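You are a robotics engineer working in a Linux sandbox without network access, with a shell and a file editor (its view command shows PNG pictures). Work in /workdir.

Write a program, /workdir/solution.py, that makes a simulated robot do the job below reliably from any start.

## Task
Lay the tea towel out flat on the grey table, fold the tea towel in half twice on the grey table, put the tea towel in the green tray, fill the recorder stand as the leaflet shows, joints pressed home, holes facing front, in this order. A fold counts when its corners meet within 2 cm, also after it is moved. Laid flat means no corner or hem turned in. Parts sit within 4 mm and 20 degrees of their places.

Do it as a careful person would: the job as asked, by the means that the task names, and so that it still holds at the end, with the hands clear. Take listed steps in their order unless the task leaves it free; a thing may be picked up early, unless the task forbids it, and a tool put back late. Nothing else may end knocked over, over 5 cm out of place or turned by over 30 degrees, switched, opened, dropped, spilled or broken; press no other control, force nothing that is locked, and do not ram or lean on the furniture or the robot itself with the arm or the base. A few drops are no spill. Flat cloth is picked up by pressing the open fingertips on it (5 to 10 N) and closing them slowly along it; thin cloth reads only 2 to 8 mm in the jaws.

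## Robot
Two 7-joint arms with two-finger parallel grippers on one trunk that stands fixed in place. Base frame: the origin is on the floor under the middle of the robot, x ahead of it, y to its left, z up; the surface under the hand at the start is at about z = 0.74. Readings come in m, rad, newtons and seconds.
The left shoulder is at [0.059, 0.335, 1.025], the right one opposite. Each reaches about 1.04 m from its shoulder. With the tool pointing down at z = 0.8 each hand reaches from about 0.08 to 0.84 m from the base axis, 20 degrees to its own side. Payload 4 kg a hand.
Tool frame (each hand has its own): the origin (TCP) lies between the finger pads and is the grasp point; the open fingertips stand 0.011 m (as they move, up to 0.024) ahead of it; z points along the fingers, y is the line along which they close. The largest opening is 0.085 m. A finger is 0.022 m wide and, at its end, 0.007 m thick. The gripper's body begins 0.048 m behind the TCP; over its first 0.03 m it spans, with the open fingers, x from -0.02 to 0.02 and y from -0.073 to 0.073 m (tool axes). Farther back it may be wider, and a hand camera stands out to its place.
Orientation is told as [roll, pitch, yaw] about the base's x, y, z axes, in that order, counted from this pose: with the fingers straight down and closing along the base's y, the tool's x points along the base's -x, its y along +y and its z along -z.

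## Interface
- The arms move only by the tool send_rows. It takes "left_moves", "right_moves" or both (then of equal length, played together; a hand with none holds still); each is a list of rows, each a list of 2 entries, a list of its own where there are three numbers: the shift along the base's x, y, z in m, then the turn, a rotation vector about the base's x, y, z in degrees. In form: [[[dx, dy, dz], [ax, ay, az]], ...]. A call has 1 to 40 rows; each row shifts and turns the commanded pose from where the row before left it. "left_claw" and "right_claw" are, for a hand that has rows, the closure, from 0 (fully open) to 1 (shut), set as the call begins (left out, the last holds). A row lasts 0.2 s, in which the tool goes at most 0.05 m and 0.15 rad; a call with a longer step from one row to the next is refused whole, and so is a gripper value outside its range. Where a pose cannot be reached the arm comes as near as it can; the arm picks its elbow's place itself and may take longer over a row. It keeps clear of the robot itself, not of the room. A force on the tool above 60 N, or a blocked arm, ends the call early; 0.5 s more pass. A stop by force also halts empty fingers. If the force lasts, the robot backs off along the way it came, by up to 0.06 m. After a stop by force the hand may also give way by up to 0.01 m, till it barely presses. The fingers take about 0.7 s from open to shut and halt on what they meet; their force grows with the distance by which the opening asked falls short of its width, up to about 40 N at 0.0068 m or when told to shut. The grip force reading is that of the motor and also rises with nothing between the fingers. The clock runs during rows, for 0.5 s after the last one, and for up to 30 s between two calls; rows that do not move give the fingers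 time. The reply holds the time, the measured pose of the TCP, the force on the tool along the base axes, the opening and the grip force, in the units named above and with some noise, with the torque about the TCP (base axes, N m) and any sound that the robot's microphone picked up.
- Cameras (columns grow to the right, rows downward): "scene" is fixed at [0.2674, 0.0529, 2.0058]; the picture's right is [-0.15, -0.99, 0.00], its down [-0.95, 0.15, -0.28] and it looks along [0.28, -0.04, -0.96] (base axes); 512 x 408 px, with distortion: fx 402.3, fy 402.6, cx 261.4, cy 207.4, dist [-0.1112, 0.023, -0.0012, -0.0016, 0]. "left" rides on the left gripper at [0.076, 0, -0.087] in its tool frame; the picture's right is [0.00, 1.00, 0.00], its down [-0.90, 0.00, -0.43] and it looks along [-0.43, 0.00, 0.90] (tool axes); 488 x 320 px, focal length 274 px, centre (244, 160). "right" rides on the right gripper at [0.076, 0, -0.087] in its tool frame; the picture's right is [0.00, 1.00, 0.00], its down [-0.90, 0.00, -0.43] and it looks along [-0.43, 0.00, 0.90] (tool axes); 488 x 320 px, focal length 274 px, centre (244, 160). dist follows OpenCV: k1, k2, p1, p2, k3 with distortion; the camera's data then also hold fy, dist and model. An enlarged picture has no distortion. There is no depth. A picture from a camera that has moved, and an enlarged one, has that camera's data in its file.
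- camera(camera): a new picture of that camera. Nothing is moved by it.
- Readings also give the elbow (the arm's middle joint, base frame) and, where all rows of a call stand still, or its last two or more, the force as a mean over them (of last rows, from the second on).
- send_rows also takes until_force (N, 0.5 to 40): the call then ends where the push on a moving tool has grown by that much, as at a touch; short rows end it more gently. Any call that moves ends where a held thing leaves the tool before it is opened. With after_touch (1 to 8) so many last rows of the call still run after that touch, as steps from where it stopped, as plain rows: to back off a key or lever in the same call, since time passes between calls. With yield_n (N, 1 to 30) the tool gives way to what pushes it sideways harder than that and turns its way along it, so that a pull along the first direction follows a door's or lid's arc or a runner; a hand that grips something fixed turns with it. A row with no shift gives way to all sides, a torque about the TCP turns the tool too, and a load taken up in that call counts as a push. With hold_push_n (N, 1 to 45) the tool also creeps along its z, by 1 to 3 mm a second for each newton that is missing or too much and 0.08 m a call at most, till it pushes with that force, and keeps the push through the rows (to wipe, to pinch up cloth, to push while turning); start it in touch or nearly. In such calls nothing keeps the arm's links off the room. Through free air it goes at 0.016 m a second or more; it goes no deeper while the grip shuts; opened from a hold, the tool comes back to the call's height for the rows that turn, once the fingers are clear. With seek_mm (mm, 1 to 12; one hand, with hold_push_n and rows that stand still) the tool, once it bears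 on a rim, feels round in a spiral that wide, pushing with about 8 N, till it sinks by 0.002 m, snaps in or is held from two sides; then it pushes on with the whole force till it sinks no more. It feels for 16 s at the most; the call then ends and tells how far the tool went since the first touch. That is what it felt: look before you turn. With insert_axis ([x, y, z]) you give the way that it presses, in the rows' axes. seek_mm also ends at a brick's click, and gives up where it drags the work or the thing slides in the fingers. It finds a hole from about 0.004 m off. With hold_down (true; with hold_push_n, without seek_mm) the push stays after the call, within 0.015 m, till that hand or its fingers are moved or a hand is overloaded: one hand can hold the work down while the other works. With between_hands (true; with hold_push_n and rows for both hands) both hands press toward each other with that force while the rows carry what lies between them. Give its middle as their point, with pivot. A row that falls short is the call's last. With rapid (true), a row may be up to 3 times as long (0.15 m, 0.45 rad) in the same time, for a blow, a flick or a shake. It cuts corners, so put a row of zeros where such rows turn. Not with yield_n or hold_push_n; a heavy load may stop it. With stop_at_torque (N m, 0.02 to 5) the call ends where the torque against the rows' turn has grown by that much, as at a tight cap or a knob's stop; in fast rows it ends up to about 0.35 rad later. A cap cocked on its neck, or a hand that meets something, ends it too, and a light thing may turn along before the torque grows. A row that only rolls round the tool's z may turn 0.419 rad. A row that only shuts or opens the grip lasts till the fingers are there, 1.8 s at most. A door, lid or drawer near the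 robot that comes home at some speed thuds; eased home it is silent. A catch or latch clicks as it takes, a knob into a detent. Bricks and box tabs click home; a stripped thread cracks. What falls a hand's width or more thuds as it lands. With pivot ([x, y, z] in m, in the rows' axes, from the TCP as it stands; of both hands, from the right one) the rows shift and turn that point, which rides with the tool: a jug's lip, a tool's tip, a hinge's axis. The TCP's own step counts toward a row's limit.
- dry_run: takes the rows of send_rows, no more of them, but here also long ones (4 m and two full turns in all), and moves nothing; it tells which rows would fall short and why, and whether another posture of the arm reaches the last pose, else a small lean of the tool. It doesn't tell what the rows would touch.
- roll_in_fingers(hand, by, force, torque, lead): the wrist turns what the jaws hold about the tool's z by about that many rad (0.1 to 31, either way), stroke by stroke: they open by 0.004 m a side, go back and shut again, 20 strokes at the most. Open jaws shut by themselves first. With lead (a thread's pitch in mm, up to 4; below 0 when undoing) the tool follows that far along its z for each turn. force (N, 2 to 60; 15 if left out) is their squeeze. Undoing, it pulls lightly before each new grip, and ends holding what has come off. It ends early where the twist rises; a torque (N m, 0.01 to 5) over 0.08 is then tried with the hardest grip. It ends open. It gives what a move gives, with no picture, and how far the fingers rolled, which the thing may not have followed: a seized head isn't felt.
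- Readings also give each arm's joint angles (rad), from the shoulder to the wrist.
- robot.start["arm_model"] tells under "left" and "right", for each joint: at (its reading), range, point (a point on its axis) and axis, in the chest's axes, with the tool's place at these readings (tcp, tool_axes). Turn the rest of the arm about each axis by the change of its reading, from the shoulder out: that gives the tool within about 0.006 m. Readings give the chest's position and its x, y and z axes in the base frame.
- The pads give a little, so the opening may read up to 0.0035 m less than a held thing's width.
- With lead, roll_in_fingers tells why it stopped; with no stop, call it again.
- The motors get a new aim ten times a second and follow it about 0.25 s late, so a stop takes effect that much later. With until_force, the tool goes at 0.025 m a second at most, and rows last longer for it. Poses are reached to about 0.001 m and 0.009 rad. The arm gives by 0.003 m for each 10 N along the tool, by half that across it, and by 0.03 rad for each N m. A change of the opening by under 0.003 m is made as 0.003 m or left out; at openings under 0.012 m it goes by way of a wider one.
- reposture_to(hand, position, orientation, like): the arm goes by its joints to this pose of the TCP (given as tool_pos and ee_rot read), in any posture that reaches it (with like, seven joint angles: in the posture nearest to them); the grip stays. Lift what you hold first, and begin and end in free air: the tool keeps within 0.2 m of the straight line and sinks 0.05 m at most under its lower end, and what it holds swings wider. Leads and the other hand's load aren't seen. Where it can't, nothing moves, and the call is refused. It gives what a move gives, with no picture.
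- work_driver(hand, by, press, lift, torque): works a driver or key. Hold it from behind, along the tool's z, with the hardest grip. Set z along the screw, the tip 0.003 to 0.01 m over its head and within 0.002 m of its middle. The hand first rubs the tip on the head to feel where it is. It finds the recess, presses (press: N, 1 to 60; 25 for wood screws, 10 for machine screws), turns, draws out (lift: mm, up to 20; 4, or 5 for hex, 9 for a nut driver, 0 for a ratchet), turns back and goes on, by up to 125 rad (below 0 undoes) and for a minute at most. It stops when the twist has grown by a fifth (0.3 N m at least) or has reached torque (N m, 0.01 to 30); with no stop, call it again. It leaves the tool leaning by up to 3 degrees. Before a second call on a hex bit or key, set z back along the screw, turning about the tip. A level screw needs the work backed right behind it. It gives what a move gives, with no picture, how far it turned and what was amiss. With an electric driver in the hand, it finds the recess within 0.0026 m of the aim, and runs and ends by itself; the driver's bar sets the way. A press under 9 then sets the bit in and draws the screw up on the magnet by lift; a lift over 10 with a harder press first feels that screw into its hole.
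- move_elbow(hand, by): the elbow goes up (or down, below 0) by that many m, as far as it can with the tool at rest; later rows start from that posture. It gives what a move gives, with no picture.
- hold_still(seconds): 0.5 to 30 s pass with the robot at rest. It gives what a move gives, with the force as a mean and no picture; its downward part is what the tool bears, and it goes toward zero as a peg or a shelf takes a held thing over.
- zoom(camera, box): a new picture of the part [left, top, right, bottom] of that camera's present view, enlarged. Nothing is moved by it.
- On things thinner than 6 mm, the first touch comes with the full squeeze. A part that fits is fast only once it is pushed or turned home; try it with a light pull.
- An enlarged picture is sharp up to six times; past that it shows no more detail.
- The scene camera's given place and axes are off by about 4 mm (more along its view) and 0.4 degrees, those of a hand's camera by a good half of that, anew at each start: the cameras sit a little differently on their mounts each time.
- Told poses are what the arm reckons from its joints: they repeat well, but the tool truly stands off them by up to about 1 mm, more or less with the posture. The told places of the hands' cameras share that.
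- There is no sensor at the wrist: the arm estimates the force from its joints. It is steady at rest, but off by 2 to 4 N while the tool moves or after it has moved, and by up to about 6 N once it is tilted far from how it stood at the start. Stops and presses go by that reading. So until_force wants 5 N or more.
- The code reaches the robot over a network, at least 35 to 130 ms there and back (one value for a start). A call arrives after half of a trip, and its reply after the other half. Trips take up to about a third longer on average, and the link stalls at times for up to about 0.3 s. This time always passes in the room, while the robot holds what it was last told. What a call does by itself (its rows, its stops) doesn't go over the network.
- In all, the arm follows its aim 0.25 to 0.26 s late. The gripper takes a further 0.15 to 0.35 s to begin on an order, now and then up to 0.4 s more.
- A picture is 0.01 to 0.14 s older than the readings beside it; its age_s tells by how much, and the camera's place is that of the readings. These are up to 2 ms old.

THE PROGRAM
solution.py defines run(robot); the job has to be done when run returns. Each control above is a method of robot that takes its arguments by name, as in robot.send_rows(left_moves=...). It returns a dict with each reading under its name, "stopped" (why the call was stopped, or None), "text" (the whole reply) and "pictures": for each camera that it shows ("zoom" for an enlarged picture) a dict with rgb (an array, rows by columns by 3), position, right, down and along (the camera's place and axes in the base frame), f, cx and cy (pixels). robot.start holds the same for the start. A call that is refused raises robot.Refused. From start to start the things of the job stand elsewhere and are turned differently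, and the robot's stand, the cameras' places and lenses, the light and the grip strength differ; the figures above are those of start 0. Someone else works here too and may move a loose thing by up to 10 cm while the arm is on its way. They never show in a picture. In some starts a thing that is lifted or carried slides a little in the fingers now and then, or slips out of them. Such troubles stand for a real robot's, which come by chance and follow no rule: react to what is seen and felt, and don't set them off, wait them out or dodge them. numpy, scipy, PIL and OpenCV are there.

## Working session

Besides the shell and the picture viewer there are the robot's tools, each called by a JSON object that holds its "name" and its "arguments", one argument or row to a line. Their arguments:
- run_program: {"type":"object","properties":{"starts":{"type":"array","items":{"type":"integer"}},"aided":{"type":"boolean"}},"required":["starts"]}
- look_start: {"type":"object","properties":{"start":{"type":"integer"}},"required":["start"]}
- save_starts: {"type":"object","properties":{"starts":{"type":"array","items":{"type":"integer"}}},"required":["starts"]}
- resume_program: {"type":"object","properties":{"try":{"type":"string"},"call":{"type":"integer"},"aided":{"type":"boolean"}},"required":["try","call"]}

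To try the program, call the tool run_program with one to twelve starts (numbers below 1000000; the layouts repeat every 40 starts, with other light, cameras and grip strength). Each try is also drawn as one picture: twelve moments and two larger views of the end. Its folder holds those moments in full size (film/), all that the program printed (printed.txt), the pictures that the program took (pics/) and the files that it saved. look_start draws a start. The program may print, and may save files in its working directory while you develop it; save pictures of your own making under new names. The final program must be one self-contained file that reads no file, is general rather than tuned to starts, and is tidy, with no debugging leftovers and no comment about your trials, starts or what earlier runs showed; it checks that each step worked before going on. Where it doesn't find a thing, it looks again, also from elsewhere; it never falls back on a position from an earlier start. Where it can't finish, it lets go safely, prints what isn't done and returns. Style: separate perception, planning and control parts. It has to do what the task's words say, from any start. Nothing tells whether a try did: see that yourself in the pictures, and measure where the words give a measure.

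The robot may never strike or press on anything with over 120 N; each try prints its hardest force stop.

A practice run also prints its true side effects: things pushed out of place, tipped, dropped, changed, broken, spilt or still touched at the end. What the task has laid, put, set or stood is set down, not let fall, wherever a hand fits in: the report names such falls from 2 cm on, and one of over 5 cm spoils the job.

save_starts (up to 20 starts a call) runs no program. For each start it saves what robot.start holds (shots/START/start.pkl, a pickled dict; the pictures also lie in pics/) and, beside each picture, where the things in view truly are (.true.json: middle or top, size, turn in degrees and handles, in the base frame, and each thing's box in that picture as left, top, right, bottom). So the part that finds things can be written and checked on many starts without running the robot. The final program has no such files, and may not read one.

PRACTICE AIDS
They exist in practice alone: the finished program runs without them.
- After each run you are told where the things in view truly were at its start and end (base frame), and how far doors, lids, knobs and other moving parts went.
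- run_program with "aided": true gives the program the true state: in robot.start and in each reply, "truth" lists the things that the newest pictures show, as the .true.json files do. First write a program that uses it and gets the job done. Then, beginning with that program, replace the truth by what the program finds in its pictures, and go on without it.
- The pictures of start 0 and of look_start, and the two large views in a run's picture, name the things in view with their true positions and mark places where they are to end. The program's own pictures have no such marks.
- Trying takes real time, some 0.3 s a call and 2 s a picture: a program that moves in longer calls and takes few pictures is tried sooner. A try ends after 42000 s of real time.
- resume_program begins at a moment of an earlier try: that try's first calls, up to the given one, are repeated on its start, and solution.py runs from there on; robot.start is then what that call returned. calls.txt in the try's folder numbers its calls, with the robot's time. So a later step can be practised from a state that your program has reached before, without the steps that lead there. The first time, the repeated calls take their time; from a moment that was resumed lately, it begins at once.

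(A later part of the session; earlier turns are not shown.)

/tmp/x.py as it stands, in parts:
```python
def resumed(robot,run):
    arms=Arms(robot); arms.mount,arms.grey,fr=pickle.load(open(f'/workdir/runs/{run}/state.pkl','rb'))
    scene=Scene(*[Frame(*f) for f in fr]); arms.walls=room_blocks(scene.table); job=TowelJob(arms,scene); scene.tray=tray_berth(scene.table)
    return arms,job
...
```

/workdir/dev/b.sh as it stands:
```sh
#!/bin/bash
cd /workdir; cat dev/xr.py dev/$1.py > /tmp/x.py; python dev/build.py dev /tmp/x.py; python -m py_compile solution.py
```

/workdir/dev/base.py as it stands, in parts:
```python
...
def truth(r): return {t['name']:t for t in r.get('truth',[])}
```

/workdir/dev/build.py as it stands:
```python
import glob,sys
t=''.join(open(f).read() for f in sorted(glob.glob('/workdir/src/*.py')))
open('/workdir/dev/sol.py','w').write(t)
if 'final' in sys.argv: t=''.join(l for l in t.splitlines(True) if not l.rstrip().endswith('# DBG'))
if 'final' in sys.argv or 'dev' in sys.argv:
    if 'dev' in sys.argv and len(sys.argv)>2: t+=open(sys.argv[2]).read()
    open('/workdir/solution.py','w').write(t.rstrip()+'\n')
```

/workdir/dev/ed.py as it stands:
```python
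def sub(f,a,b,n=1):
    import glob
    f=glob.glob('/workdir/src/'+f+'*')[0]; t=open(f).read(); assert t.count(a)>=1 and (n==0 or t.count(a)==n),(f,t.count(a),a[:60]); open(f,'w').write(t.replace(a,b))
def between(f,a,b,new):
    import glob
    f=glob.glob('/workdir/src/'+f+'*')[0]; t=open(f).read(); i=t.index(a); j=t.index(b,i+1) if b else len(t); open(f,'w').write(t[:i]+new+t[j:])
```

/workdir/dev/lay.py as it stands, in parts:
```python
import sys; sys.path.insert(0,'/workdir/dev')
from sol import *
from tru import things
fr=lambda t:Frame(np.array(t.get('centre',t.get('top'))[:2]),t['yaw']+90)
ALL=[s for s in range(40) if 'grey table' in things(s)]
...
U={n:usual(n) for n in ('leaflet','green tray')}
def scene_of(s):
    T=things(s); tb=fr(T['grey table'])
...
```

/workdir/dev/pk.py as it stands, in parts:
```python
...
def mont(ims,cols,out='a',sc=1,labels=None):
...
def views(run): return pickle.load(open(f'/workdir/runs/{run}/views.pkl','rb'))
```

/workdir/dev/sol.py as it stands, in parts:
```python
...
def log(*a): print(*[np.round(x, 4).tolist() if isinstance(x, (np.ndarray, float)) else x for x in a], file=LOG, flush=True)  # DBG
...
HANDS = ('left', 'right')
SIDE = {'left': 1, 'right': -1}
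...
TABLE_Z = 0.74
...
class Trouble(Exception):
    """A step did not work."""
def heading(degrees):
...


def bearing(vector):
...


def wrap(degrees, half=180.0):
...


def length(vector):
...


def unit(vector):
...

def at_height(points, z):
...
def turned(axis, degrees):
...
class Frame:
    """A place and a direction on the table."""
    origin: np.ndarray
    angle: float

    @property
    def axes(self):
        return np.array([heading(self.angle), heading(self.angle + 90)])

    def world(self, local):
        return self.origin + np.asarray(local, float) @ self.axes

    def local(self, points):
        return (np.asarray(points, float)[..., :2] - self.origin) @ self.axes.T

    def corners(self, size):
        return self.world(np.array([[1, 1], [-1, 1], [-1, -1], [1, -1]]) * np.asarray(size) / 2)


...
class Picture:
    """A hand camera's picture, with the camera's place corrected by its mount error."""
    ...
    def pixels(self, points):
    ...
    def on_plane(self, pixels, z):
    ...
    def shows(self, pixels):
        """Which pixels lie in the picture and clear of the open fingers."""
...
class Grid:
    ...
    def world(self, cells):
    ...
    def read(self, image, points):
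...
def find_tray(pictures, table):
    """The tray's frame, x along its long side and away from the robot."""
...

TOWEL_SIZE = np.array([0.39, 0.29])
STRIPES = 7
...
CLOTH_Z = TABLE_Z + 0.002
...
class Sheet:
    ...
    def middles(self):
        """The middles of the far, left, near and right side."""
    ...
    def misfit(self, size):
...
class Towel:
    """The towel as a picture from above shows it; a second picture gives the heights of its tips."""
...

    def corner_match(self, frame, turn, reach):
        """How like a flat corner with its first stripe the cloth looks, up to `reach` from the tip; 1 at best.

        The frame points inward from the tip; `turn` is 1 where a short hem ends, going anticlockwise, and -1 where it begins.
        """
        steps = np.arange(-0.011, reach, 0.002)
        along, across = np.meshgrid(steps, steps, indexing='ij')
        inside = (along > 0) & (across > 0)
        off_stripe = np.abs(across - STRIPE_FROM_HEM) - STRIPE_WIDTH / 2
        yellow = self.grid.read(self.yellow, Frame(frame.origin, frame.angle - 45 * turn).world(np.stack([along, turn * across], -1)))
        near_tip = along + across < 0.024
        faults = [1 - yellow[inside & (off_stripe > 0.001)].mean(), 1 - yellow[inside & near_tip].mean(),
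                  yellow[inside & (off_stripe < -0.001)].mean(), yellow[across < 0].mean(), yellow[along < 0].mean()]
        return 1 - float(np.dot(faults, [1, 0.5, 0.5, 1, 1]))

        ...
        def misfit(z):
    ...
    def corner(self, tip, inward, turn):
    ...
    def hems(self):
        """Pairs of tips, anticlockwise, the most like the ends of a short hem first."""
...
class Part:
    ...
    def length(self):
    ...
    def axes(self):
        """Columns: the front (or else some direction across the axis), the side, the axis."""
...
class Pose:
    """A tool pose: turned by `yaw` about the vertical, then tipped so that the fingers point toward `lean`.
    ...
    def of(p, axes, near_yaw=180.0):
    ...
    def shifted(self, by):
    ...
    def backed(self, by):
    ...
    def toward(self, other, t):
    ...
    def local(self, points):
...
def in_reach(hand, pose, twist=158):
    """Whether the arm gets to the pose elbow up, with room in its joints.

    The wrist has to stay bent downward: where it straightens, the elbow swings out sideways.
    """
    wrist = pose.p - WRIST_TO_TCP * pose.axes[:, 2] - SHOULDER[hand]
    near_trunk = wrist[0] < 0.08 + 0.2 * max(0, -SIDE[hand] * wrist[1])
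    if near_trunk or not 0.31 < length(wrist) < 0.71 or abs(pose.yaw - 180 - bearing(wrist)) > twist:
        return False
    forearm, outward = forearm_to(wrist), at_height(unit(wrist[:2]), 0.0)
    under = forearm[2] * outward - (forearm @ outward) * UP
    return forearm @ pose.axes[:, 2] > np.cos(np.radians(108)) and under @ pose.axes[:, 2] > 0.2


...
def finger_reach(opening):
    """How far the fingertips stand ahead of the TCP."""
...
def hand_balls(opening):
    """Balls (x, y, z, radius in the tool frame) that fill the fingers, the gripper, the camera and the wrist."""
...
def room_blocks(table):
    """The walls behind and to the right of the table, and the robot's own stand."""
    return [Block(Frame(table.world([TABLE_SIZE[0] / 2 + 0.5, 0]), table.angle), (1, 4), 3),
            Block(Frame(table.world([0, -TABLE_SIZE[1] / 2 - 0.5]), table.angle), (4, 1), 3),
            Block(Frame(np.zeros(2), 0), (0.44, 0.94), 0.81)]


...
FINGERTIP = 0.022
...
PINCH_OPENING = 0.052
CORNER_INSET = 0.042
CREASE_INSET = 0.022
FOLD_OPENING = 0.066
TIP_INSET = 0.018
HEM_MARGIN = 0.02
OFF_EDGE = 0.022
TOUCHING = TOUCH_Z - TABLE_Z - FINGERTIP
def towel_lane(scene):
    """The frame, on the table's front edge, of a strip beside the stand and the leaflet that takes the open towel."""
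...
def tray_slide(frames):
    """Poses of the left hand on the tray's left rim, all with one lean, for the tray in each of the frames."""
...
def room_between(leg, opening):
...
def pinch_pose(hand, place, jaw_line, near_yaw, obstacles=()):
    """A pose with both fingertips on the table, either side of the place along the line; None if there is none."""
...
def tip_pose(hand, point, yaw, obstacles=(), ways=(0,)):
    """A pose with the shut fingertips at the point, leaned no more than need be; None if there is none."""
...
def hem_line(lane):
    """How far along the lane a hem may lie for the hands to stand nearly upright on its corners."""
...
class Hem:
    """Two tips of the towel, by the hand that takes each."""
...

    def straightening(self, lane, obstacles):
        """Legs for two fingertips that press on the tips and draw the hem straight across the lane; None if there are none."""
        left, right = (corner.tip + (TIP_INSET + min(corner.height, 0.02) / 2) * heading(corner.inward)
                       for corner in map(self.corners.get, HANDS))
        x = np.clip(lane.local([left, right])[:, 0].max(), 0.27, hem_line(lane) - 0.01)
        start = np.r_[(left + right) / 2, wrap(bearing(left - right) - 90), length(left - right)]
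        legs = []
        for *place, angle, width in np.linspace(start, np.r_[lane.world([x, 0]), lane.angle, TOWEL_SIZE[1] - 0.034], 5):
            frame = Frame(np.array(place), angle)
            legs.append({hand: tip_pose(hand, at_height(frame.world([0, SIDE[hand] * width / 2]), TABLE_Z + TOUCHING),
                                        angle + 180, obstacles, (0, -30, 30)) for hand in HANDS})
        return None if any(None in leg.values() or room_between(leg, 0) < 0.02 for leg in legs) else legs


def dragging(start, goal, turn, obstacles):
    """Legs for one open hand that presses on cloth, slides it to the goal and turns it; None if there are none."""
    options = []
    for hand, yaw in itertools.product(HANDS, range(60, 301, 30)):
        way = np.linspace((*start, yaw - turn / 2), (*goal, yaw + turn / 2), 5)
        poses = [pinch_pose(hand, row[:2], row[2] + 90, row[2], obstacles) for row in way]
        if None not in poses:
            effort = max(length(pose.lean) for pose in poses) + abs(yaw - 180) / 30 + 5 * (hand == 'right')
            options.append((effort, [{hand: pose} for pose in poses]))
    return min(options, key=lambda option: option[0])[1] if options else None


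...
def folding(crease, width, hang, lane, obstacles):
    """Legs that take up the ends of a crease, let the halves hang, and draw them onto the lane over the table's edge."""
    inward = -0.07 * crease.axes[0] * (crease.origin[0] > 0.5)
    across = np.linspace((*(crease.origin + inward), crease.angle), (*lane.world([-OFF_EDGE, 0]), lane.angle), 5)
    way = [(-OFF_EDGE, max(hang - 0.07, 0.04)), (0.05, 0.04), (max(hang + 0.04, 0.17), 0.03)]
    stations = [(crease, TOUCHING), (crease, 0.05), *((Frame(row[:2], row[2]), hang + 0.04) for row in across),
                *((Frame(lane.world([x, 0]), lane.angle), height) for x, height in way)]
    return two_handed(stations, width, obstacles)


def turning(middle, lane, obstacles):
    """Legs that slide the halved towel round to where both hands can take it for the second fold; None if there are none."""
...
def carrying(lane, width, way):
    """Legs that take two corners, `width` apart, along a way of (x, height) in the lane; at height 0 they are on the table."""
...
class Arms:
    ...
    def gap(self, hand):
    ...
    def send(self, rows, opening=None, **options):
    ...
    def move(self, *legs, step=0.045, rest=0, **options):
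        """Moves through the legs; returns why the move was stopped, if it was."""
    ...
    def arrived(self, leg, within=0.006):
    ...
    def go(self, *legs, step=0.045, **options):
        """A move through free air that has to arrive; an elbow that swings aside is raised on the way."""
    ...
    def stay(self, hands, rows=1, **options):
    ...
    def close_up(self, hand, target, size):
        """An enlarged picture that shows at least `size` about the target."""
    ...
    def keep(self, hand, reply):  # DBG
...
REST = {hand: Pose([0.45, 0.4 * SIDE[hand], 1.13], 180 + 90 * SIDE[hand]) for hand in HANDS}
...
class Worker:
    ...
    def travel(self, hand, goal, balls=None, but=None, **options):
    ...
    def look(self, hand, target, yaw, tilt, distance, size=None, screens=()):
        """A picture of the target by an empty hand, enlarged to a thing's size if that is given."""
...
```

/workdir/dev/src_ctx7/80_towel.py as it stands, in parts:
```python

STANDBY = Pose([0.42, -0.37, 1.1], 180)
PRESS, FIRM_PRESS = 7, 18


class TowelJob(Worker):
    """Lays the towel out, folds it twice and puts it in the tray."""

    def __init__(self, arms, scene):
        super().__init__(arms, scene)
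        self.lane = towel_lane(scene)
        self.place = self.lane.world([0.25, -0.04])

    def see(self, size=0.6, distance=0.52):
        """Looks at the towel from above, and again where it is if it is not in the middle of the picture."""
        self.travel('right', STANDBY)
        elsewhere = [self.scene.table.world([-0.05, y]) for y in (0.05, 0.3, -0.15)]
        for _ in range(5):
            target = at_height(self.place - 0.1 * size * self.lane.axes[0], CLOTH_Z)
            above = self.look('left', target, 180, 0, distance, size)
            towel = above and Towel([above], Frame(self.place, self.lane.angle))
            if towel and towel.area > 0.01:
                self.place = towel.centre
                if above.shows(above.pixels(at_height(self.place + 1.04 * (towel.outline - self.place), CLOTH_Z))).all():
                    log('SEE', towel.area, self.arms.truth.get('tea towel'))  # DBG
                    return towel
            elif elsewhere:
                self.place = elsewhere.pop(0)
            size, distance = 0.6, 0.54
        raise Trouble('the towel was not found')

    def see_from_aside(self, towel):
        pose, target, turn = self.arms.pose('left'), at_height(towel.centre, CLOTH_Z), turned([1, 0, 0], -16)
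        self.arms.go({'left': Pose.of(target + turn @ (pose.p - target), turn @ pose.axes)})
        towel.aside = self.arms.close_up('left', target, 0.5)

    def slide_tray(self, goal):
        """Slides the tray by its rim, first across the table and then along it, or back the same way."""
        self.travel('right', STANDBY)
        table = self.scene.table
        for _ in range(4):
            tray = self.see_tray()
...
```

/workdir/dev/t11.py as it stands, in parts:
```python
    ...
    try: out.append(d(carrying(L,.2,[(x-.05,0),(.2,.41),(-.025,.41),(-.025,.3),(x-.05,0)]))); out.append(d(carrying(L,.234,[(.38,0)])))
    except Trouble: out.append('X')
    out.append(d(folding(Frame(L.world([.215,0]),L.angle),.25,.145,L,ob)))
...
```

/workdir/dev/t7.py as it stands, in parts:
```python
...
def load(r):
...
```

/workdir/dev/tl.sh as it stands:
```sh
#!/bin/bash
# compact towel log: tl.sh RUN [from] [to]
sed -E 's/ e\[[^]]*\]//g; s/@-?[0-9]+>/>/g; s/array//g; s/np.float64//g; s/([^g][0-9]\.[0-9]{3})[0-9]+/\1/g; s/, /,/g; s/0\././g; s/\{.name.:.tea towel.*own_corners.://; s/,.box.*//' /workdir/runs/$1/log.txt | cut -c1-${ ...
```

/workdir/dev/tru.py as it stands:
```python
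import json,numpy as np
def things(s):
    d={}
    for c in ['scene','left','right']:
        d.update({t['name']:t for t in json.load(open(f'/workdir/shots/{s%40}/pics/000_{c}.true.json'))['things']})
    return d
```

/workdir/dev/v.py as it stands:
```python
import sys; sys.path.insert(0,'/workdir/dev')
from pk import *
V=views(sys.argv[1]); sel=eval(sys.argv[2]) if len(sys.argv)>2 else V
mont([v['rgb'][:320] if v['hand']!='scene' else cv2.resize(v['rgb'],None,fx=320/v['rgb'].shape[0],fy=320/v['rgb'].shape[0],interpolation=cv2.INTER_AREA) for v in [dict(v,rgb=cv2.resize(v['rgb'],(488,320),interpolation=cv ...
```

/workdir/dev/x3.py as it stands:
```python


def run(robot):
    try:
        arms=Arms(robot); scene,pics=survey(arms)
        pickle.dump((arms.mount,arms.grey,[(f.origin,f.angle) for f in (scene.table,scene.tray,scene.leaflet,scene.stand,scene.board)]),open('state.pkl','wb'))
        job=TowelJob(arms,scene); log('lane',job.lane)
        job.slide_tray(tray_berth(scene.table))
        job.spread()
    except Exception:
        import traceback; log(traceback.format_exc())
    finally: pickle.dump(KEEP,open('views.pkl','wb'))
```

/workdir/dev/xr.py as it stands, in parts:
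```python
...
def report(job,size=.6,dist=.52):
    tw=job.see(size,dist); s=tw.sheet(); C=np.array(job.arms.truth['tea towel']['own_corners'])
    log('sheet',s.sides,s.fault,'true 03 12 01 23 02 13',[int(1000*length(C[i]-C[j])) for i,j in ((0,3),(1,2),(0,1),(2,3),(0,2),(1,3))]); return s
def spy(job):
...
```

View /workdir/view/a.png

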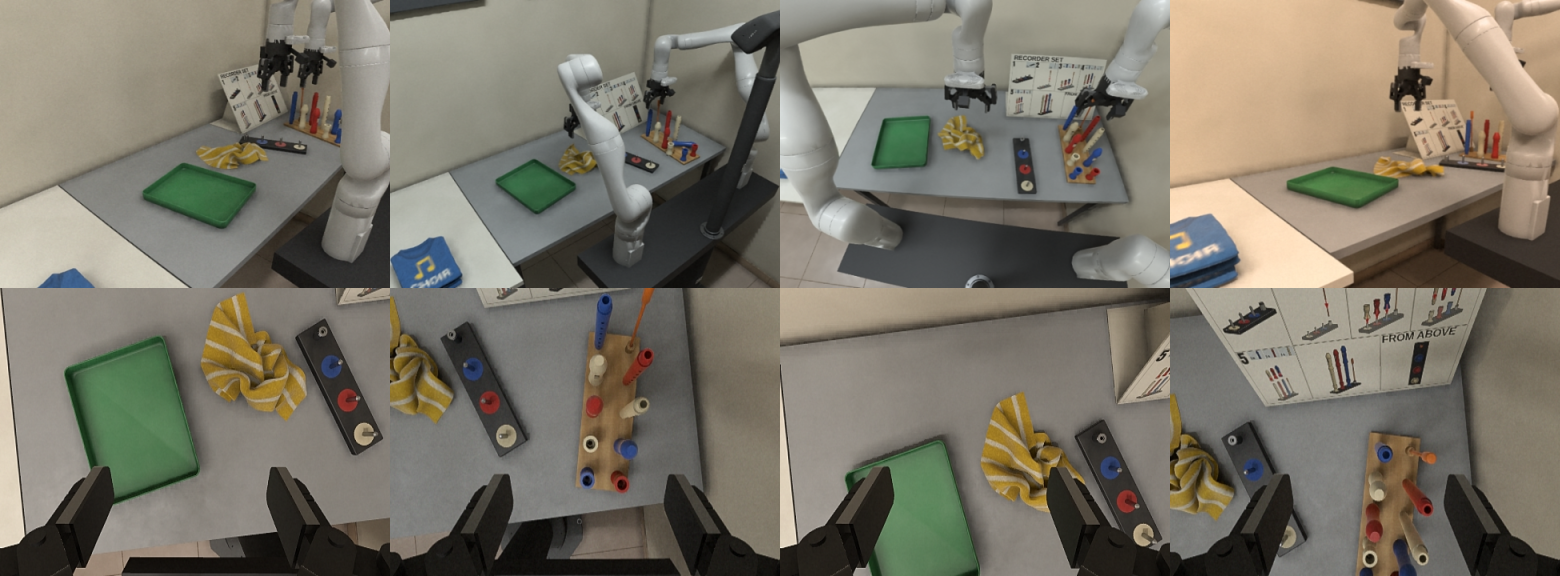

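```bash
cd /workdir; python - <<'E'
import sys; sys.path.insert(0,'dev')
from lay import *
S,T=pickle.load(open('runs/023_start25/views.pkl','rb'))
P=Picture(S[0]); k=np.array([1/.8,320/288])
print(P.on_plane(np.array([[128,270],[310,271]])*k,.74),P.on_plane(np.array([[100,259],[280,240]])*k,.74))
for s in (22,25):
  sc,T=scene_of(s); L=towel_lane(sc)
  for h in (.41,.36,.3):
    print(s,h,[ (lambda p:p and round(length(p.lean)))(tip_pose('left',at_height(L.world([-.025,y]),TABLE_Z+h),135,ways=w)) for y in (.1,.05,0) for w in ((0,),(0,-30,30,-60,60))])
E
```

```text
[[0.194764   0.45193575 0.74      ]
 [0.1926427  0.03845828 0.74      ]] [[0.21699981 0.51555522 0.74      ]
 [0.25526348 0.10657971 0.74      ]]
22 0.41 [0, 0, 0, 0, 0, 0]
22 0.36 [0, 0, 0, 0, 0, 0]
22 0.3 [0, 0, 0, 0, 0, 0]
25 0.41 [0, 0, 0, 0, 0, 0]
25 0.36 [0, 0, 0, 0, 0, 0]
25 0.3 [0, 0, 0, 0, 0, 0]
```

```bash
cd /workdir; python - <<'E'
import sys; sys.path.insert(0,'dev')
from ed import *
sub('50_','(0.44, 0.94), 0.81)','(0.4, 0.94), 0.75)')
sub('50_','0.08 + 0.2 * max','0.08 + 0.1 * max')
sub('60_','(max(hang + 0.04, 0.17), 0.03)','(max(hang + 0.04, 0.17, 0.49 - lane.origin[0]), 0.03)')
open('src/80_towel.py','w').write('''

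STANDBY = Pose([0.42, -0.37, 1.1], 180)
LIGHT_PRESS, PRESS, FIRM_PRESS = 6, 8, 16
SWEEP_OPENING = 0.07


class TowelJob(Worker):
    """Lays the towel out, folds it twice and puts it in the tray."""

    def __init__(self, arms, scene):
        super().__init__(arms, scene)
        self.lane = towel_lane(scene)
        self.place = self.lane.world([0.27, -0.08])

    def see(self, size=0.6, distance=0.52):
        """Looks at the towel from above, and again where it is if the picture does not show all of it."""
        self.travel('right', STANDBY)
        elsewhere, in_part = [self.scene.table.world([-0.05, y]) for y in (0.05, 0.3, -0.15)], False
        for _ in range(6):
            target = at_height(self.place - 0.1 * size * self.lane.axes[0], CLOTH_Z)
            above = self.look('left', target, 180, 0, distance, size)
            towel = above and Towel([above], Frame(self.place, self.lane.angle))
            if towel and towel.area > 0.01:
                self.place = towel.centre
                if in_part or above.shows(above.pixels(at_height(self.place + 1.04 * (towel.outline - self.place), CLOTH_Z))).all():
                    self.tell(towel)  # DBG
                    return towel
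                in_part = True
            elif elsewhere:
                self.place = elsewhere.pop(0)
            size, distance = 0.6, 0.54
        raise Trouble('the towel was not found')

    def tell(self, towel):  # DBG
        s, T = towel.sheet(), self.arms.truth.get('tea towel'); log('SEE area', towel.area, 'sides', s.sides, 'fault', s.fault)  # DBG
        if T: C = np.array(T['own_corners']); log('TRUE open', T['lies_open'], 'top', T['top_z'], '03 12 01 23 02 13', [int(1000 * length(C[i] - C[j])) for i, j in ((0, 3), (1, 2), (0, 1), (2, 3), (0, 2), (1, 3))])  # DBG
  # DBG
    def see_from_aside(self, towel):
        pose, target, turn = self.arms.pose('left'), at_height(towel.centre, CLOTH_Z), turned([1, 0, 0], -16)
        aside = Pose.of(target + turn @ (pose.p - target), turn @ pose.axes)
        if in_reach('left', aside):
            self.arms.go({'left': aside})
            towel.aside = self.arms.close_up('left', target, 0.5)

    def slide_tray(self, goal):
        """Slides the tray by its rim, first across the table and then along it, or back the same way."""
        self.travel('right', STANDBY)
        table = self.scene.table
        for _ in range(4):
            tray = self.see_tray()
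            if length(tray.origin - goal.origin) < 0.015 and abs(tray.angle - goal.angle) < 6:
                return
            inner, outer = sorted((table.local(frame.origin) for frame in (tray, goal)), key=lambda place: place[1])
            poses = tray_slide([tray, Frame(table.world([inner[0], outer[1]]), table.angle), goal])
            self.travel('left', poses[0].backed(0.05), but='tray', opening=0.03)
            if not self.arms.move({'left': poses[0]}, until_force=10):
                self.arms.stay(['left'], opening=0)
                if self.arms.gap('left') > 0.0008:
                    self.arms.move(*({'left': pose} for pose in poses[1:]), step=0.02)
                self.arms.stay(['left'], opening=0.02)
            self.lift_off(['left'])
        raise Trouble('the tray did not slide')

    def see_tray(self):
        for place, distance in ((self.scene.tray.origin, 0.48), (self.scene.table.world([-0.08, 0.38]), 0.58)):
            picture = self.look('left', at_height(place, TABLE_Z), 180, 0, distance)
            tray = picture and find_tray([picture], self.scene.table)
            log('tray', tray, self.arms.truth.get('green tray', {}).get('centre'))  # DBG
            if tray:
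                self.scene.tray = tray
                return tray
        raise Trouble('the tray was not found')

    def lift_off(self, hands, by=0.06):
        self.arms.move({hand: self.arms.pose(hand).backed(by) for hand in hands}, step=0.02)

    def press(self, poses, opening, force):
        """Brings the fingertips down on the cloth and presses."""
        poses = {hand: pose.backed(finger_reach(opening) - finger_reach(0)) for hand, pose in poses.items()}
        above = {hand: pose.backed(0.08) for hand, pose in poses.items()}
        left, right = above.get('left', REST['left']), above.get('right', STANDBY)
        self.travel('left', left.shifted(unit(left.p - right.p) * max(0, 0.26 - length(left.p - right.p))), opening=opening)
        if 'right' in poses:
            self.travel('right', right, hand_balls(opening), opening=opening)
        self.arms.move(above, poses, step=0.025)
        if not self.arms.arrived(poses, 0.03):
            raise Trouble('a hand did not get down to the towel')
        self.arms.stay(poses, 3, hold_push_n=force)

    def work_jaws(self, toward, start, end, force):
        """Closes or opens pressing jaws slowly. The finger on the side that `toward` points to, if any, stays in its place."""
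        openings = np.linspace(start, end, int(abs(end - start) / 0.012) + 2)
        for before, opening in zip(openings, openings[1:]):
            rows = {hand: [[[*(way * (before - opening) / 4), 0], [0, 0, 0]]] * 2 for hand, way in toward.items()}
            self.arms.send(rows, opening=opening, hold_push_n=force)

    def slide(self, legs):
        """Slides cloth under pressing fingertips from the first leg through the others, and lifts the hands off."""
        sunk = {hand: self.arms.pose(hand).p - pose.p for hand, pose in legs[0].items()}
        self.arms.move(*({hand: leg[hand].shifted(sunk[hand]) for hand in leg} for leg in legs[1:]), step=0.01,
                       hold_push_n=LIGHT_PRESS)
        self.lift_off(legs[0])

    def drag(self, legs, opening=FOLD_OPENING):
        if legs is None:
            raise Trouble('the towel cannot be slid from where it lies')
        self.press(legs[0], opening, LIGHT_PRESS)
        self.slide(legs)
        self.place = np.mean([pose.p[:2] for pose in legs[-1].values()], 0)

    def check_hold(self, hands, least=0.0008):
        if min(map(self.arms.gap, hands)) < least:
            raise Trouble('the towel slipped out of the fingers')

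    def spread(self):
        """Lays the towel out until it lies flat; returns it as it is seen then."""
        straight = False
        for _ in range(10):
            towel = self.see()
            if towel.is_flat():
                return towel
            self.see_from_aside(towel)
            obstacles, line = self.scene.obstacles(), hem_line(self.lane)
            merit, first, last = towel.hems()[0]
            hem = Hem({'right': first, 'left': last})
            pinches, legs = hem.pinches(obstacles), hem.straightening(self.lane, obstacles)
            beyond, askew = self.lane.local(hem.frame.origin)[0] - line, wrap(hem.frame.angle - self.lane.angle)
            log('HEM', merit, hem.width, 'beyond', beyond, askew, [(c.tip.round(3).tolist(), round(c.inward), round(c.sharp, 2), round(c.free, 2), round(c.height, 3)) for c in (last, first)], bool(pinches), bool(legs))  # DBG
            if pinches and straight:
                self.lay_out(hem, pinches)
                straight = False
            elif legs and abs(askew) < 100 and (beyond < 0.06 or towel.area > 0.07):
                self.drag(legs, 0)
                self.place, straight = self.place - 0.12 * self.lane.axes[0], True
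            else:
                goal = self.lane.world([line - length(hem.frame.origin - towel.centre), 0])
                self.drag(dragging(towel.centre, goal, -np.clip(askew, -100, 100), obstacles))
        raise Trouble('the towel does not lie flat')

    def lay_out(self, hem, pinches):
        """Lifts the towel by two tips until it hangs free, and draws it onto the lane over the table's edge."""
        lane = self.lane
        self.press(pinches, PINCH_OPENING, PRESS)
        self.work_jaws({hand: heading(corner.inward) for hand, corner in hem.corners.items()}, PINCH_OPENING, 0, PRESS)
        self.lift_off(HANDS, 0.05)
        left, right = (self.arms.pose(hand).backed(-FINGERTIP).p[:2] for hand in HANDS)
        width, x = length(left - right), hem_line(lane) - 0.05
        way = [(x - 0.06, 0.22), (x - 0.12, 0.4), (-OFF_EDGE, 0.4), *np.linspace((-OFF_EDGE, 0.27), (x - 0.08, 0.05), 4), (x, 0)]
        legs = carrying(lane, width, way)
        self.arms.go(*legs[:3], step=0.025)
        self.arms.stay(HANDS, 3)
        self.spy()  # DBG
        self.check_hold(HANDS)
        self.arms.go(*legs[3:], step=0.025)
        self.arms.stay(HANDS, 3, hold_push_n=LIGHT_PRESS)
        self.work_jaws({hand: -heading(lane.angle + 45 * SIDE[hand]) for hand in HANDS}, 0, PINCH_OPENING, LIGHT_PRESS)
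        aside, end = PINCH_OPENING / np.sqrt(8), HEM_MARGIN + TOWEL_SIZE[0] - CORNER_INSET / np.sqrt(2)
        self.slide(carrying(lane, width + 2 * aside, np.linspace((x + aside, 0), (end, 0), 4)))
        self.place = lane.world([HEM_MARGIN + TOWEL_SIZE[0] / 2, 0])

    def crease_legs(self, sheet):
        far, left, near, right = sheet.middles
        crease = Frame((left + right) / 2, bearing(left - right) - 90)
        legs = folding(crease, length(left - right) - 2 * CREASE_INSET, (length(far - near) - FOLD_OPENING) / 2, self.lane,
                       self.scene.obstacles())
        if legs is None:
            raise Trouble('the middle of the towel is out of reach')
        return legs

    def fold(self, towel, size):
        """Gathers a ridge along the towel's middle, lifts it so that the halves hang together, and lays it down."""
        centred = dict.fromkeys(HANDS, np.zeros(2))
        self.press(self.crease_legs(towel.sheet())[0], FOLD_OPENING, FIRM_PRESS)
        self.work_jaws(centred, FOLD_OPENING, 0.016, FIRM_PRESS)
        self.lift_off(HANDS, 0.016)
        self.arms.stay(HANDS, opening=FOLD_OPENING)
        self.lift_off(HANDS)
        legs = self.crease_legs(self.see(size).sheet())
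        self.press(legs[0], FOLD_OPENING, FIRM_PRESS)
        self.work_jaws(centred, FOLD_OPENING, 0.02, FIRM_PRESS)
        self.lift_off(HANDS, 0.008)
        self.arms.move({hand: pose.backed(0.005) for hand, pose in legs[0].items()})
        for hand in HANDS: self.arms.picture(hand)  # DBG
        self.arms.stay(HANDS, opening=0)
        for hand in HANDS: self.arms.picture(hand)  # DBG
        self.arms.go(*legs[1:7], step=0.02)
        self.arms.stay(HANDS, 3)
        self.spy()  # DBG
        self.check_hold(HANDS)
        self.arms.go(*legs[7:], step=0.015)
        self.arms.stay(HANDS, opening=0.04)
        self.lift_off(HANDS)
        self.place = (legs[-1]['left'].p + legs[-1]['right'].p)[:2] / 2 - 0.04 * self.lane.axes[0]

    def fold_twice(self, towel):
        self.fold(towel, 0.6)
        self.drag(turning(self.see(0.4).sheet().frame, self.lane, self.scene.obstacles()))
        self.fold(self.see(0.5), 0.5)
        return self.see(0.3, 0.45)

    def stow(self, towel):
        """Turns the crease toward the tray, gathers it up and draws the towel low over the rim."""
        tray, middle = self.scene.tray, towel.sheet().frame
        self.drag(dragging(middle.origin, tray.world([0, -0.27]), wrap(tray.angle + 90 - middle.angle), self.scene.obstacles()))
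        sheet = self.see(0.3, 0.45).sheet()
        crease = Frame(sheet.middles[1], bearing(sheet.corners[0] - sheet.corners[1]) + 90)
        self.press({'left': pinch_pose('left', crease.world([0.008 - SWEEP_OPENING / 2, 0]), crease.angle, 180)}, SWEEP_OPENING, PRESS)
        self.work_jaws({'left': -crease.axes[0]}, SWEEP_OPENING, 0, PRESS)
        way = ((-0.19, 0.05), (-0.07, 0.05), (0, 0.045), (0.02, 0.03), (0.02, 0.012))
        self.arms.move(*({'left': Pose(at_height(tray.world([0, y]), TABLE_Z + FINGERTIP + height), tray.angle + 180)} for y, height in way), step=0.01)
        self.arms.stay(['left'], 3, hold_push_n=LIGHT_PRESS)
        self.work_jaws({'left': -tray.axes[1]}, 0.008, 0.06, LIGHT_PRESS)
        self.lift_off(['left'])
        self.place = tray.origin
        self.see(0.3, 0.45)

    def spy(self):  # DBG
        arms = self.arms; r = arms.robot; c = r.camera(camera='scene')['pictures']['scene']; arms.calls += 1  # DBG
        d = (arms.pose('left').p + arms.pose('right').p) / 2; d[2] = (d[2] + .74) / 2; h = d[2] - .62; d = d - c['position']  # DBG
        u, v = np.array([c['cx'], c['cy']]) + c['f'] * np.array([d @ c['right'], d @ c['down']]) / (d @ c['along']); h *= c['f'] / (d @ c['along']); H, W = c['rgb'].shape[:2]  # DBG
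        with contextlib.suppress(Exception): arms.keep('scene', r.zoom(camera='scene', box=[int(np.clip(a, 0, m)) for a, m in zip((u - 1.3 * h, v - h, u + 1.3 * h, v + h), (W, H, W, H))]))  # DBG
''')
sub('30_','''    @property
    def sides(self):''','''    @property
    def frame(self):
        far, _, near, _ = self.middles
        return Frame(self.corners.mean(0), bearing(far - near))

    @property
    def sides(self):''')
sub('30_','''    def corner_match(''','''    def is_flat(self):
        sheet = self.sheet()
        return self.area > 0.96 * TOWEL_SIZE.prod() and sheet.fault < 0.012 and sheet.misfit(TOWEL_SIZE) < 0.012

    def corner_match(''')
sub('30_','np.array([0.39, 0.29])','np.array([0.39, 0.292])')
t=open('dev/x3.py').read().replace('job.spread()','arms.watch=1; job.stow(job.fold_twice(job.spread()))'); open('dev/x3.py','w').write(t)
E
cat > dev/x4.py <<'E'
def test(robot):
    arms,job=resumed(robot,'036_start36'); L=job.lane; job.place=L.world([.2,0]); arms.watch=1
    job.stow(job.fold_twice(job.spread()))
E
dev/b.sh x4
cat > dev/ts.py <<'E'
"""summary of towel runs: ts.py PREFIX"""
import sys,glob,re
for d in sorted(sum((glob.glob(f'/workdir/runs/{p}*') for p in sys.argv[1:]),[])):
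    print('==',d.split('/')[-1]); n='';g=[];line=''
    L=open(d+'/log.txt').read().splitlines()
    f=lambda s:re.sub(r'np.float64\((.*?)\)',r'\1',s).replace('0.','.').replace(', ',',')
    for i,l in enumerate(L):
        s=l.strip()
        if s.startswith('#'):
            n=s.split()[0]; G=[round(1000*float(x),1) for x in re.findall(r' g(-?[.\d]+)',s)]
            if max(G)<14 and max(G)>.6 and (not g or len(G)!=len(g[-1]) or max(abs(a-b) for a,b in zip(G,g[-1]))>.6): g.append(G)
        elif s.startswith('SEE'):
            a=re.findall(r'[.\d]+',s); t=L[i+1] if L[i+1:] and L[i+1].startswith('TRUE') else ''
            print(' ',n,('gaps '+f(str(g))[1:-1]+' ') if g else '','A',round(float(a[0])/.1139,2),*([[round(1000*float(x)) for x in a[1:]]] if float(a[5])<.04 else []),f(t).replace('TRUE ','').replace('03 12 01 23 02 13 ','')); g=[]
        elif s.startswith(('HEM','TROUBLE','NOTE','Trouble','SHORT')) or 'Error' in s or 'Trouble:' in s: print('   ',f(s)[:170])
    print('  end',n,g)
E
```

```text
(no output)
```

{"name": "resume_program", "arguments": {
  "try": "036_start36",
  "call": 51,
  "aided": true
}}

```text
start 36: the program ran to its end; ended at 275 s after 81 calls; force stops 0; side effects: none; picture: runs/058_start36/film.png
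truly, at the start (base frame, m): tea towel middle [0.486, 0.074, 0.757], its own corners [[0.389, 0.022, 0.755], [0.453, 0.073, 0.741], [0.649, 0.028, 0.761], [0.46, 0.207, 0.741]], 30% lying open; grey table top [0.593, 0.044, 0.74], turned -87.0 degrees; towel tray top [0.472, 0.345, 0.744], turned -96.0 degrees; recorder stand middle [0.474, -0.141, 0.765], turned -117.0 degrees; cleaning rod middle [0.668, -0.444, 0.855], turned -98.0 degrees; cream foot joint middle [0.485, -0.354, 0.781], turned -98.0 degrees; red foot joint middle [0.431, -0.485, 0.754], turned 161.0 degrees; blue foot joint middle [0.422, -0.345, 0.781], turned -98.0 degrees; cream middle joint middle [0.538, -0.431, 0.835], turned -98.0 degrees; cream head joint middle [0.612, -0.373, 0.811], turned -98.0 degrees; red middle joint middle [0.602, -0.44, 0.835], turned -98.0 degrees; red head joint middle [0.548, -0.364, 0.811], turned -98.0 degrees; blue middle joint middle [0.675, -0.382, 0.835], turned -98.0 degrees; blue head joint middle [0.475, -0.422, 0.811], turned -98.0 degrees; drying board middle [0.543, -0.397, 0.759], turned -98.0 degrees; green tray middle [0.472, 0.345, 0.755], turned -96.0 degrees
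truly, at the end (base frame, m): tea towel middle [0.548, 0.166, 0.746], its own corners [[0.402, 0.036, 0.741], [0.677, 0.014, 0.744], [0.695, 0.303, 0.743], [0.418, 0.318, 0.743]], 70% lying open; grey table top [0.593, 0.044, 0.74], turned -87.0 degrees; towel tray top [0.413, 0.511, 0.744], turned -87.0 degrees; recorder stand middle [0.474, -0.141, 0.765], turned -117.0 degrees; cleaning rod middle [0.668, -0.444, 0.855], turned -98.0 degrees; cream foot joint middle [0.485, -0.354, 0.781], turned -98.0 degrees; red foot joint middle [0.431, -0.485, 0.754], turned 161.0 degrees; blue foot joint middle [0.422, -0.345, 0.781], turned -98.0 degrees; cream middle joint middle [0.538, -0.431, 0.835], turned -98.0 degrees; cream head joint middle [0.612, -0.373, 0.811], turned -98.0 degrees; red middle joint middle [0.602, -0.44, 0.835], turned -98.0 degrees; red head joint middle [0.548, -0.364, 0.811], turned -98.0 degrees; blue middle joint middle [0.675, -0.382, 0.835], turned -98.0 degrees; blue head joint middle [0.475, -0.422, 0.811], turned -98.0 degrees; leaflet middle [0.825, -0.277, 0.873], turned -88.0 degrees
```

```bash
cd /workdir; python dev/ts.py 058; python dev/v.py 058_start36 'V' 6 .6
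```

```text
== 058_start36
  #2  A 0.46 [249, 163, 228, 308, 27] open .47 top .792 [387,237,108,288,331,288]
    HEM 1.3182 .2908 beyond .0227 3.006 [([.655,.307],250,.84,.73,.0),([.686,.018],125,.48,.45,.0)] True True
  #13  A 0.46 [253, 163, 235, 314, 30] open .47 top .792 [385,230,108,288,328,290]
    HEM 1.263 .2913 beyond .0137 6.5776 [([.636,.326],254,.82,.74,.0),([.685,.039],129,.44,.44,.002)] True True
  #41 gaps [7.5,6.5],[2.0,2.7],[2.7,2.0],[1.5,1.5]  A 0.96 [275, 388, 299, 375, 18] open .95 top .762 [393,367,294,265,480,463]
    HEM 1.3419 .2964 beyond -.3468 -175.3934 [([.32,.013],48,.55,.56,.0),([.281,.307],-39,.79,.78,.0)] False False
  #53  A 0.67 [310, 255, 281, 267, 18] open .67 top .77 [239,287,286,271,369,396]
    HEM 1.346 .2899 beyond -.2697 -143.1554 [([.474,-.026],96,.54,.55,.0),([.289,.197],-27,.81,.7,.0)] False False
  #66  A 0.52 [267, 260, 272, 194, 35] open .53 top .775 [224,239,226,273,317,360]
    HEM 1.1917 .2766 beyond -.1605 10.8441 [([.347,.237],-20,.74,.44,.0),([.616,.304],216,.45,.37,.0)] False True
  #76  A 0.7 [306, 267, 302, 256, 12] open .7 top .779 [282,289,275,277,396,399]
    HEM 1.3376 .2762 beyond -.1115 -97.8193 [([.681,.015],134,.54,.54,.004),([.406,.038],29,.79,.78,.004)] False True
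    SHORT {'right': <[.4231,.0475,.849] y86 l0@0>} ['right hand out of reach,approached as far as the arm can: row 13 (row 13: the arm would meet the other arm; short by .029
    <run_path>.Trouble: a hand did not get where it was sent
  end #81 []
(576, 1758, 3)
```

View /workdir/view/a.png

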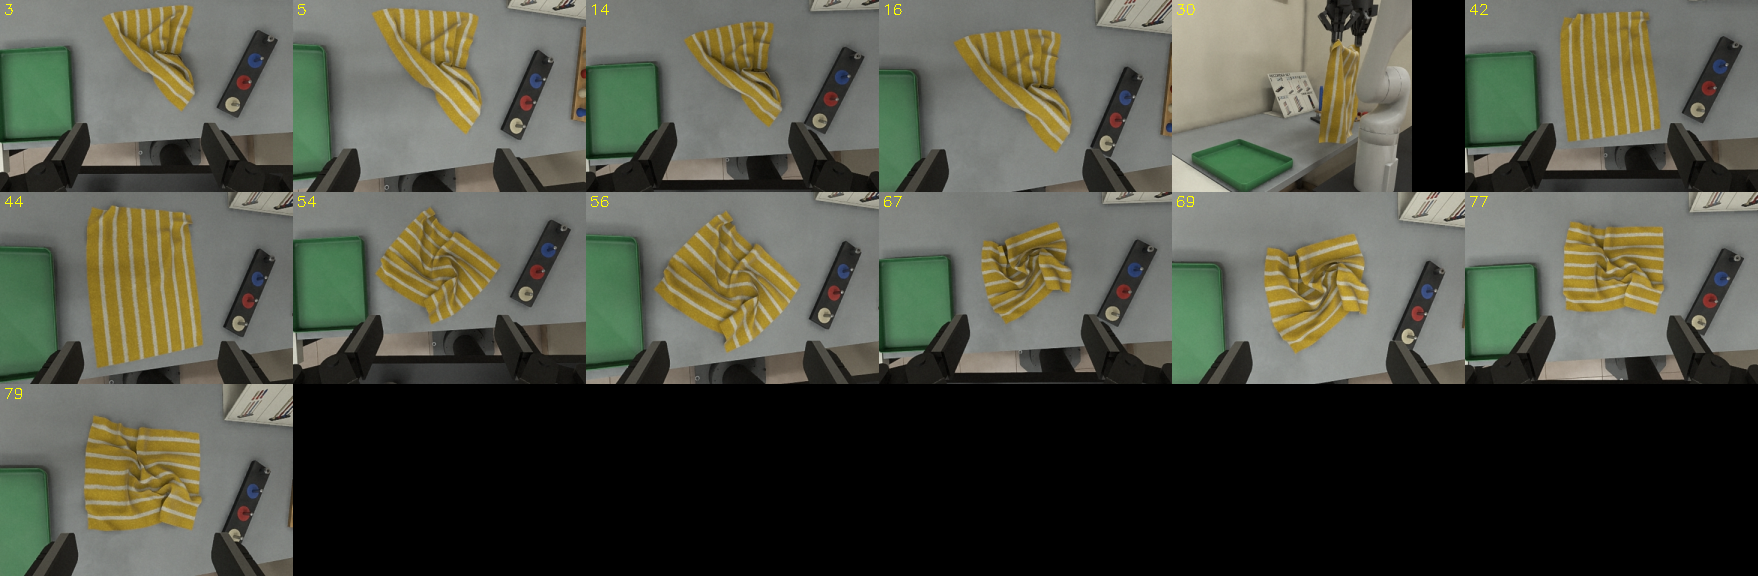

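```bash
cd /workdir; dev/tl.sh 058_start36 1 999 200 | grep -A1 -E "^ +#(19|2[0-5]|3[1-9]) " | grep -v '^--' | sed -E 's/ F\[[^]]*\]//g; s/^ +C \[[^]]*\],\[[^]]*\],/   /' | paste - - | cut -c1-190; python - <<'E'
import sys; sys.path.insert(0,'dev')
from pk import *
V={v['call']:v for v in views('058_start36')}
mont([V[44]['rgb'][0:130,130:340],cv2.resize(V[30]['rgb'],None,fx=.4,fy=.4)],2,sc=3.5)
E
```

```text
   #19 t144 r<[.658,.072,.765] y218 l4> g.052 l<[.624,.285,.764] y164 l0> g.0525  	   [687,45,1],[634,328,1],.792]
   #20 t146 r<[.660,.073,.762] y218 l4> g.0525 l<[.625,.285,.762] y164 l0> g.0525 8  	   [690,46,1],[634,328,1],.792]
   #21 t147 r<[.658,.076,.764] y218 l4> g.0405 l<[.624,.280,.763] y164 l0> g.04 8  	   [686,51,1],[632,317,1],.792]
   #22 t148 r<[.656,.079,.765] y218 l5> g.0307 l<[.624,.277,.765] y164 l1> g.0305 8  	   [679,54,1],[630,309,1],.792]
   #23 t150 r<[.653,.083,.766] y218 l4> g.0213 l<[.622,.271,.765] y164 l1> g.0208 8  	   [673,60,1],[627,299,1],.792]
   #24 t151 r<[.65,.088,.766] y218 l4> g.0075 l<[.621,.266,.765] y164 l0> g.0065 8  	   [664,68,1],[623,286,1],.792]
   #25 t152 r<[.647,.092,.766] y218 l4> g.002 l<[.619,.262,.765] y164 l0> g.0027 8  	   [656,74,1],[622,280,1],.792]
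   #31 t167 l<[.592,.266,.768] y138 l0> g.0025 r<[.601,.094,.768] y228 l0> g.002  	   [625,87,5],[609,279,1],.762]
   #32 t168 l<[.592,.265,.766] y138 l0> g.0025 r<[.602,.095,.766] y228 l0> g.002 6  	   [626,88,3],[609,279,1],.761]
   #33 t169 l<[.596,.269,.765] y138 l0> g.0105 r<[.605,.092,.766] y228 l1> g.0105 6  	   [631,86,1],[615,286,1],.763]
   #34 t171 l<[.599,.272,.765] y138 l0> g.0205 r<[.609,.089,.765] y228 l1> g.0213 6  	   [636,82,1],[622,293,1],.766]
   #35 t172 l<[.602,.276,.764] y138 l0> g.0315 r<[.612,.085,.764] y228 l0> g.0315 6  	   [644,84,1],[628,301,1],.767]
   #36 t173 l<[.606,.280,.763] y138 l0> g.0415 r<[.616,.083,.763] y228 l1> g.0425 6  	   [652,77,1],[635,308,1],.766]
   #37 t175 l<[.609,.284,.762] y138 l0> g.052 r<[.620,.078,.761] y228 l1> g.0525 6  	   [661,65,1],[641,316,1],.762]
   #38 t177 l<[.641,.286,.762] y138 l0> g.052 r<[.652,.080,.762] y228 l4> g.0525 6  	   [693,68,1],[673,318,1],.762]
   #39 t178 l<[.640,.286,.819] y138 l0> g.0515 r<[.649,.075,.816] y228 l4> g.052  	   [688,55,2],[673,320,1],.762]
(574, 1470, 3)
```

View /workdir/view/a.png

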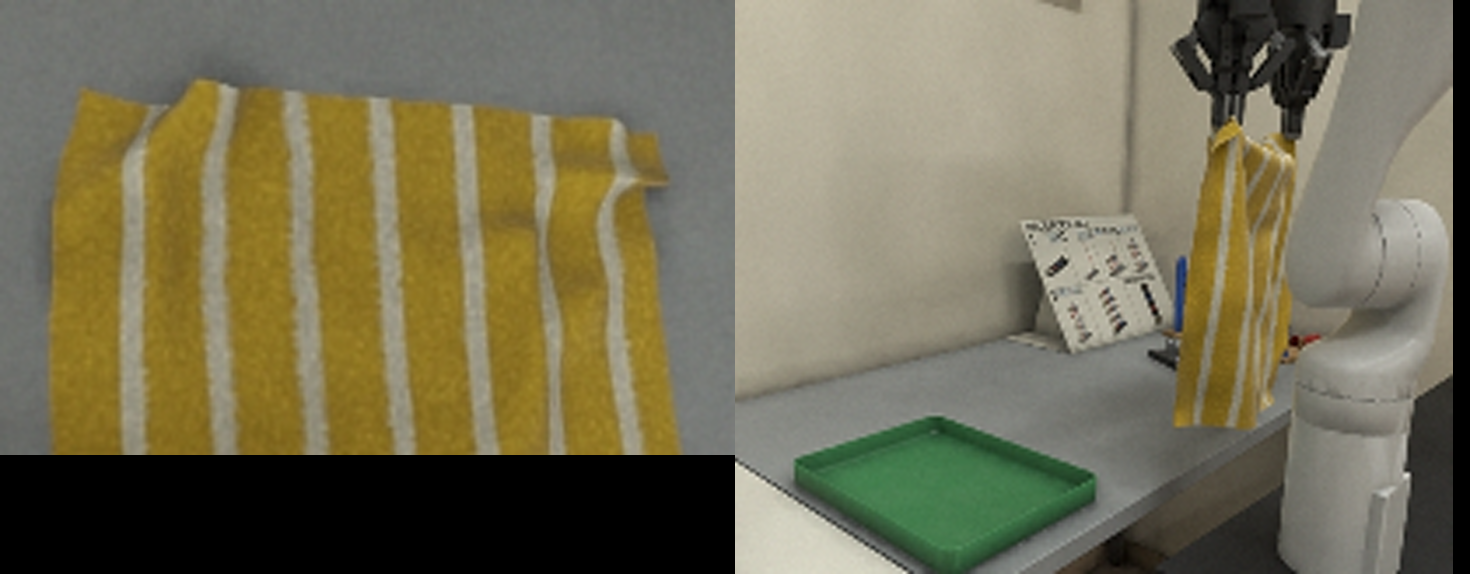

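```bash
cd /workdir; python - <<'E'
import sys; sys.path.insert(0,'dev')
from ed import *
between('60_','    def straightening(','def dragging(','''    def straightening(self, goal, obstacles):
        """Legs for two fingertips that press on the tips and draw the hem straight at the goal; None if there are none."""
        start, ways = self.frame, {}
        for hand, corner in self.corners.items():
            inset, inward = TIP_INSET + min(corner.height, 0.02) / 2, -135 * SIDE[hand]
            turn = np.clip(wrap(start.angle + inward - corner.inward), -50, 50)
            ways[hand] = np.linspace((*start.local(corner.tip + inset * heading(corner.inward)), 180 - turn),
                                     (*([0, SIDE[hand] * TOWEL_SIZE[1] / 2] + inset * heading(inward)), 180), 5)
        legs = []
        for i, (*place, angle) in enumerate(np.linspace((*start.origin, start.angle), (*goal.origin, goal.angle), 5)):
            legs.append({hand: tip_pose(hand, at_height(Frame(np.array(place), angle).world(way[i, :2]), TABLE_Z + TOUCHING),
                                        angle + way[i, 2], obstacles, (0, -30, 30)) for hand, way in ways.items()})
        return None if any(None in leg.values() or room_between(leg, 0) < 0.03 for leg in legs) else legs


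''')
between('80_','    def spread(self)','    def lay_out(','''    def spread(self):
        """Straightens a short hem, lays the towel out by it and smooths it, until it lies flat; returns it as seen then."""
        lane, line, last = self.lane, hem_line(self.lane), None
        for _ in range(12):
            towel = self.see()
            if towel.is_flat():
                return towel
            self.see_from_aside(towel)
            obstacles, hem = self.scene.obstacles(), best_hem(towel, lane)
            x, askew = lane.local(hem.frame.origin)[0], wrap(hem.frame.angle - lane.angle)
            to = HEM_MARGIN + TOWEL_SIZE[0] if last == 'laid' else np.clip(x + 0.03, 0.28, line)
            pinches, legs = hem.pinches(obstacles), hem.straightening(Frame(lane.world([to, 0]), lane.angle), obstacles)
            log('HEM', last, hem.width, 'x', x, round(askew), [(round(c.inward), round(c.sharp, 2), round(c.free, 2), round(c.height, 3)) for c in map(hem.corners.get, HANDS)], bool(pinches), bool(legs), 'off', [int(1000 * np.linalg.norm(np.array(self.arms.truth['tea towel']['own_corners'])[:, :2] - c.tip, axis=1).min()) for c in map(hem.corners.get, HANDS) if self.arms.truth])  # DBG
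            if pinches and last == 'straightened':
                self.lay_out(hem, pinches)
                last = 'laid'
            elif legs and -50 < askew < 100 and (x < line + 0.06 or towel.area > 0.07):
                self.drag(legs, 0)
                self.place, last = lane.world([to - 0.16, 0]), 'smoothed' if last == 'laid' else 'straightened'
            else:
                goal = lane.world([line - length(hem.frame.origin - towel.centre), 0])
                self.drag(dragging(towel.centre, goal, -np.clip(askew, -100, 100), obstacles))
                last = None
        raise Trouble('the towel does not lie flat')

''')
sub('60_','def dragging(','''def best_hem(towel, lane):
    """The likeliest short hem, and if it can be one that faces along the lane."""
    hems = [(merit, Hem({'right': first, 'left': last})) for merit, first, last in towel.hems()]
    if not hems:
        raise Trouble('no hem of the towel was found')
    return max(hems, key=lambda item: item[0] - 2 * (abs(wrap(item[1].frame.angle - lane.angle - 25)) > 80))[1]


def dragging(''')
between('80_','        aside, end = PINCH_OPENING','    def crease_legs','''        self.lift_off(HANDS)
        self.place = lane.world([x - 0.12, 0])

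''')
E
cat > dev/x4.py <<'E'
def test(robot):
    arms,job=resumed(robot,'036_start36'); L=job.lane; job.place=L.world([.25,0]); arms.watch=1
    job.stow(job.fold_twice(job.spread()))
E
dev/b.sh x4
```

```text
(no output)
```

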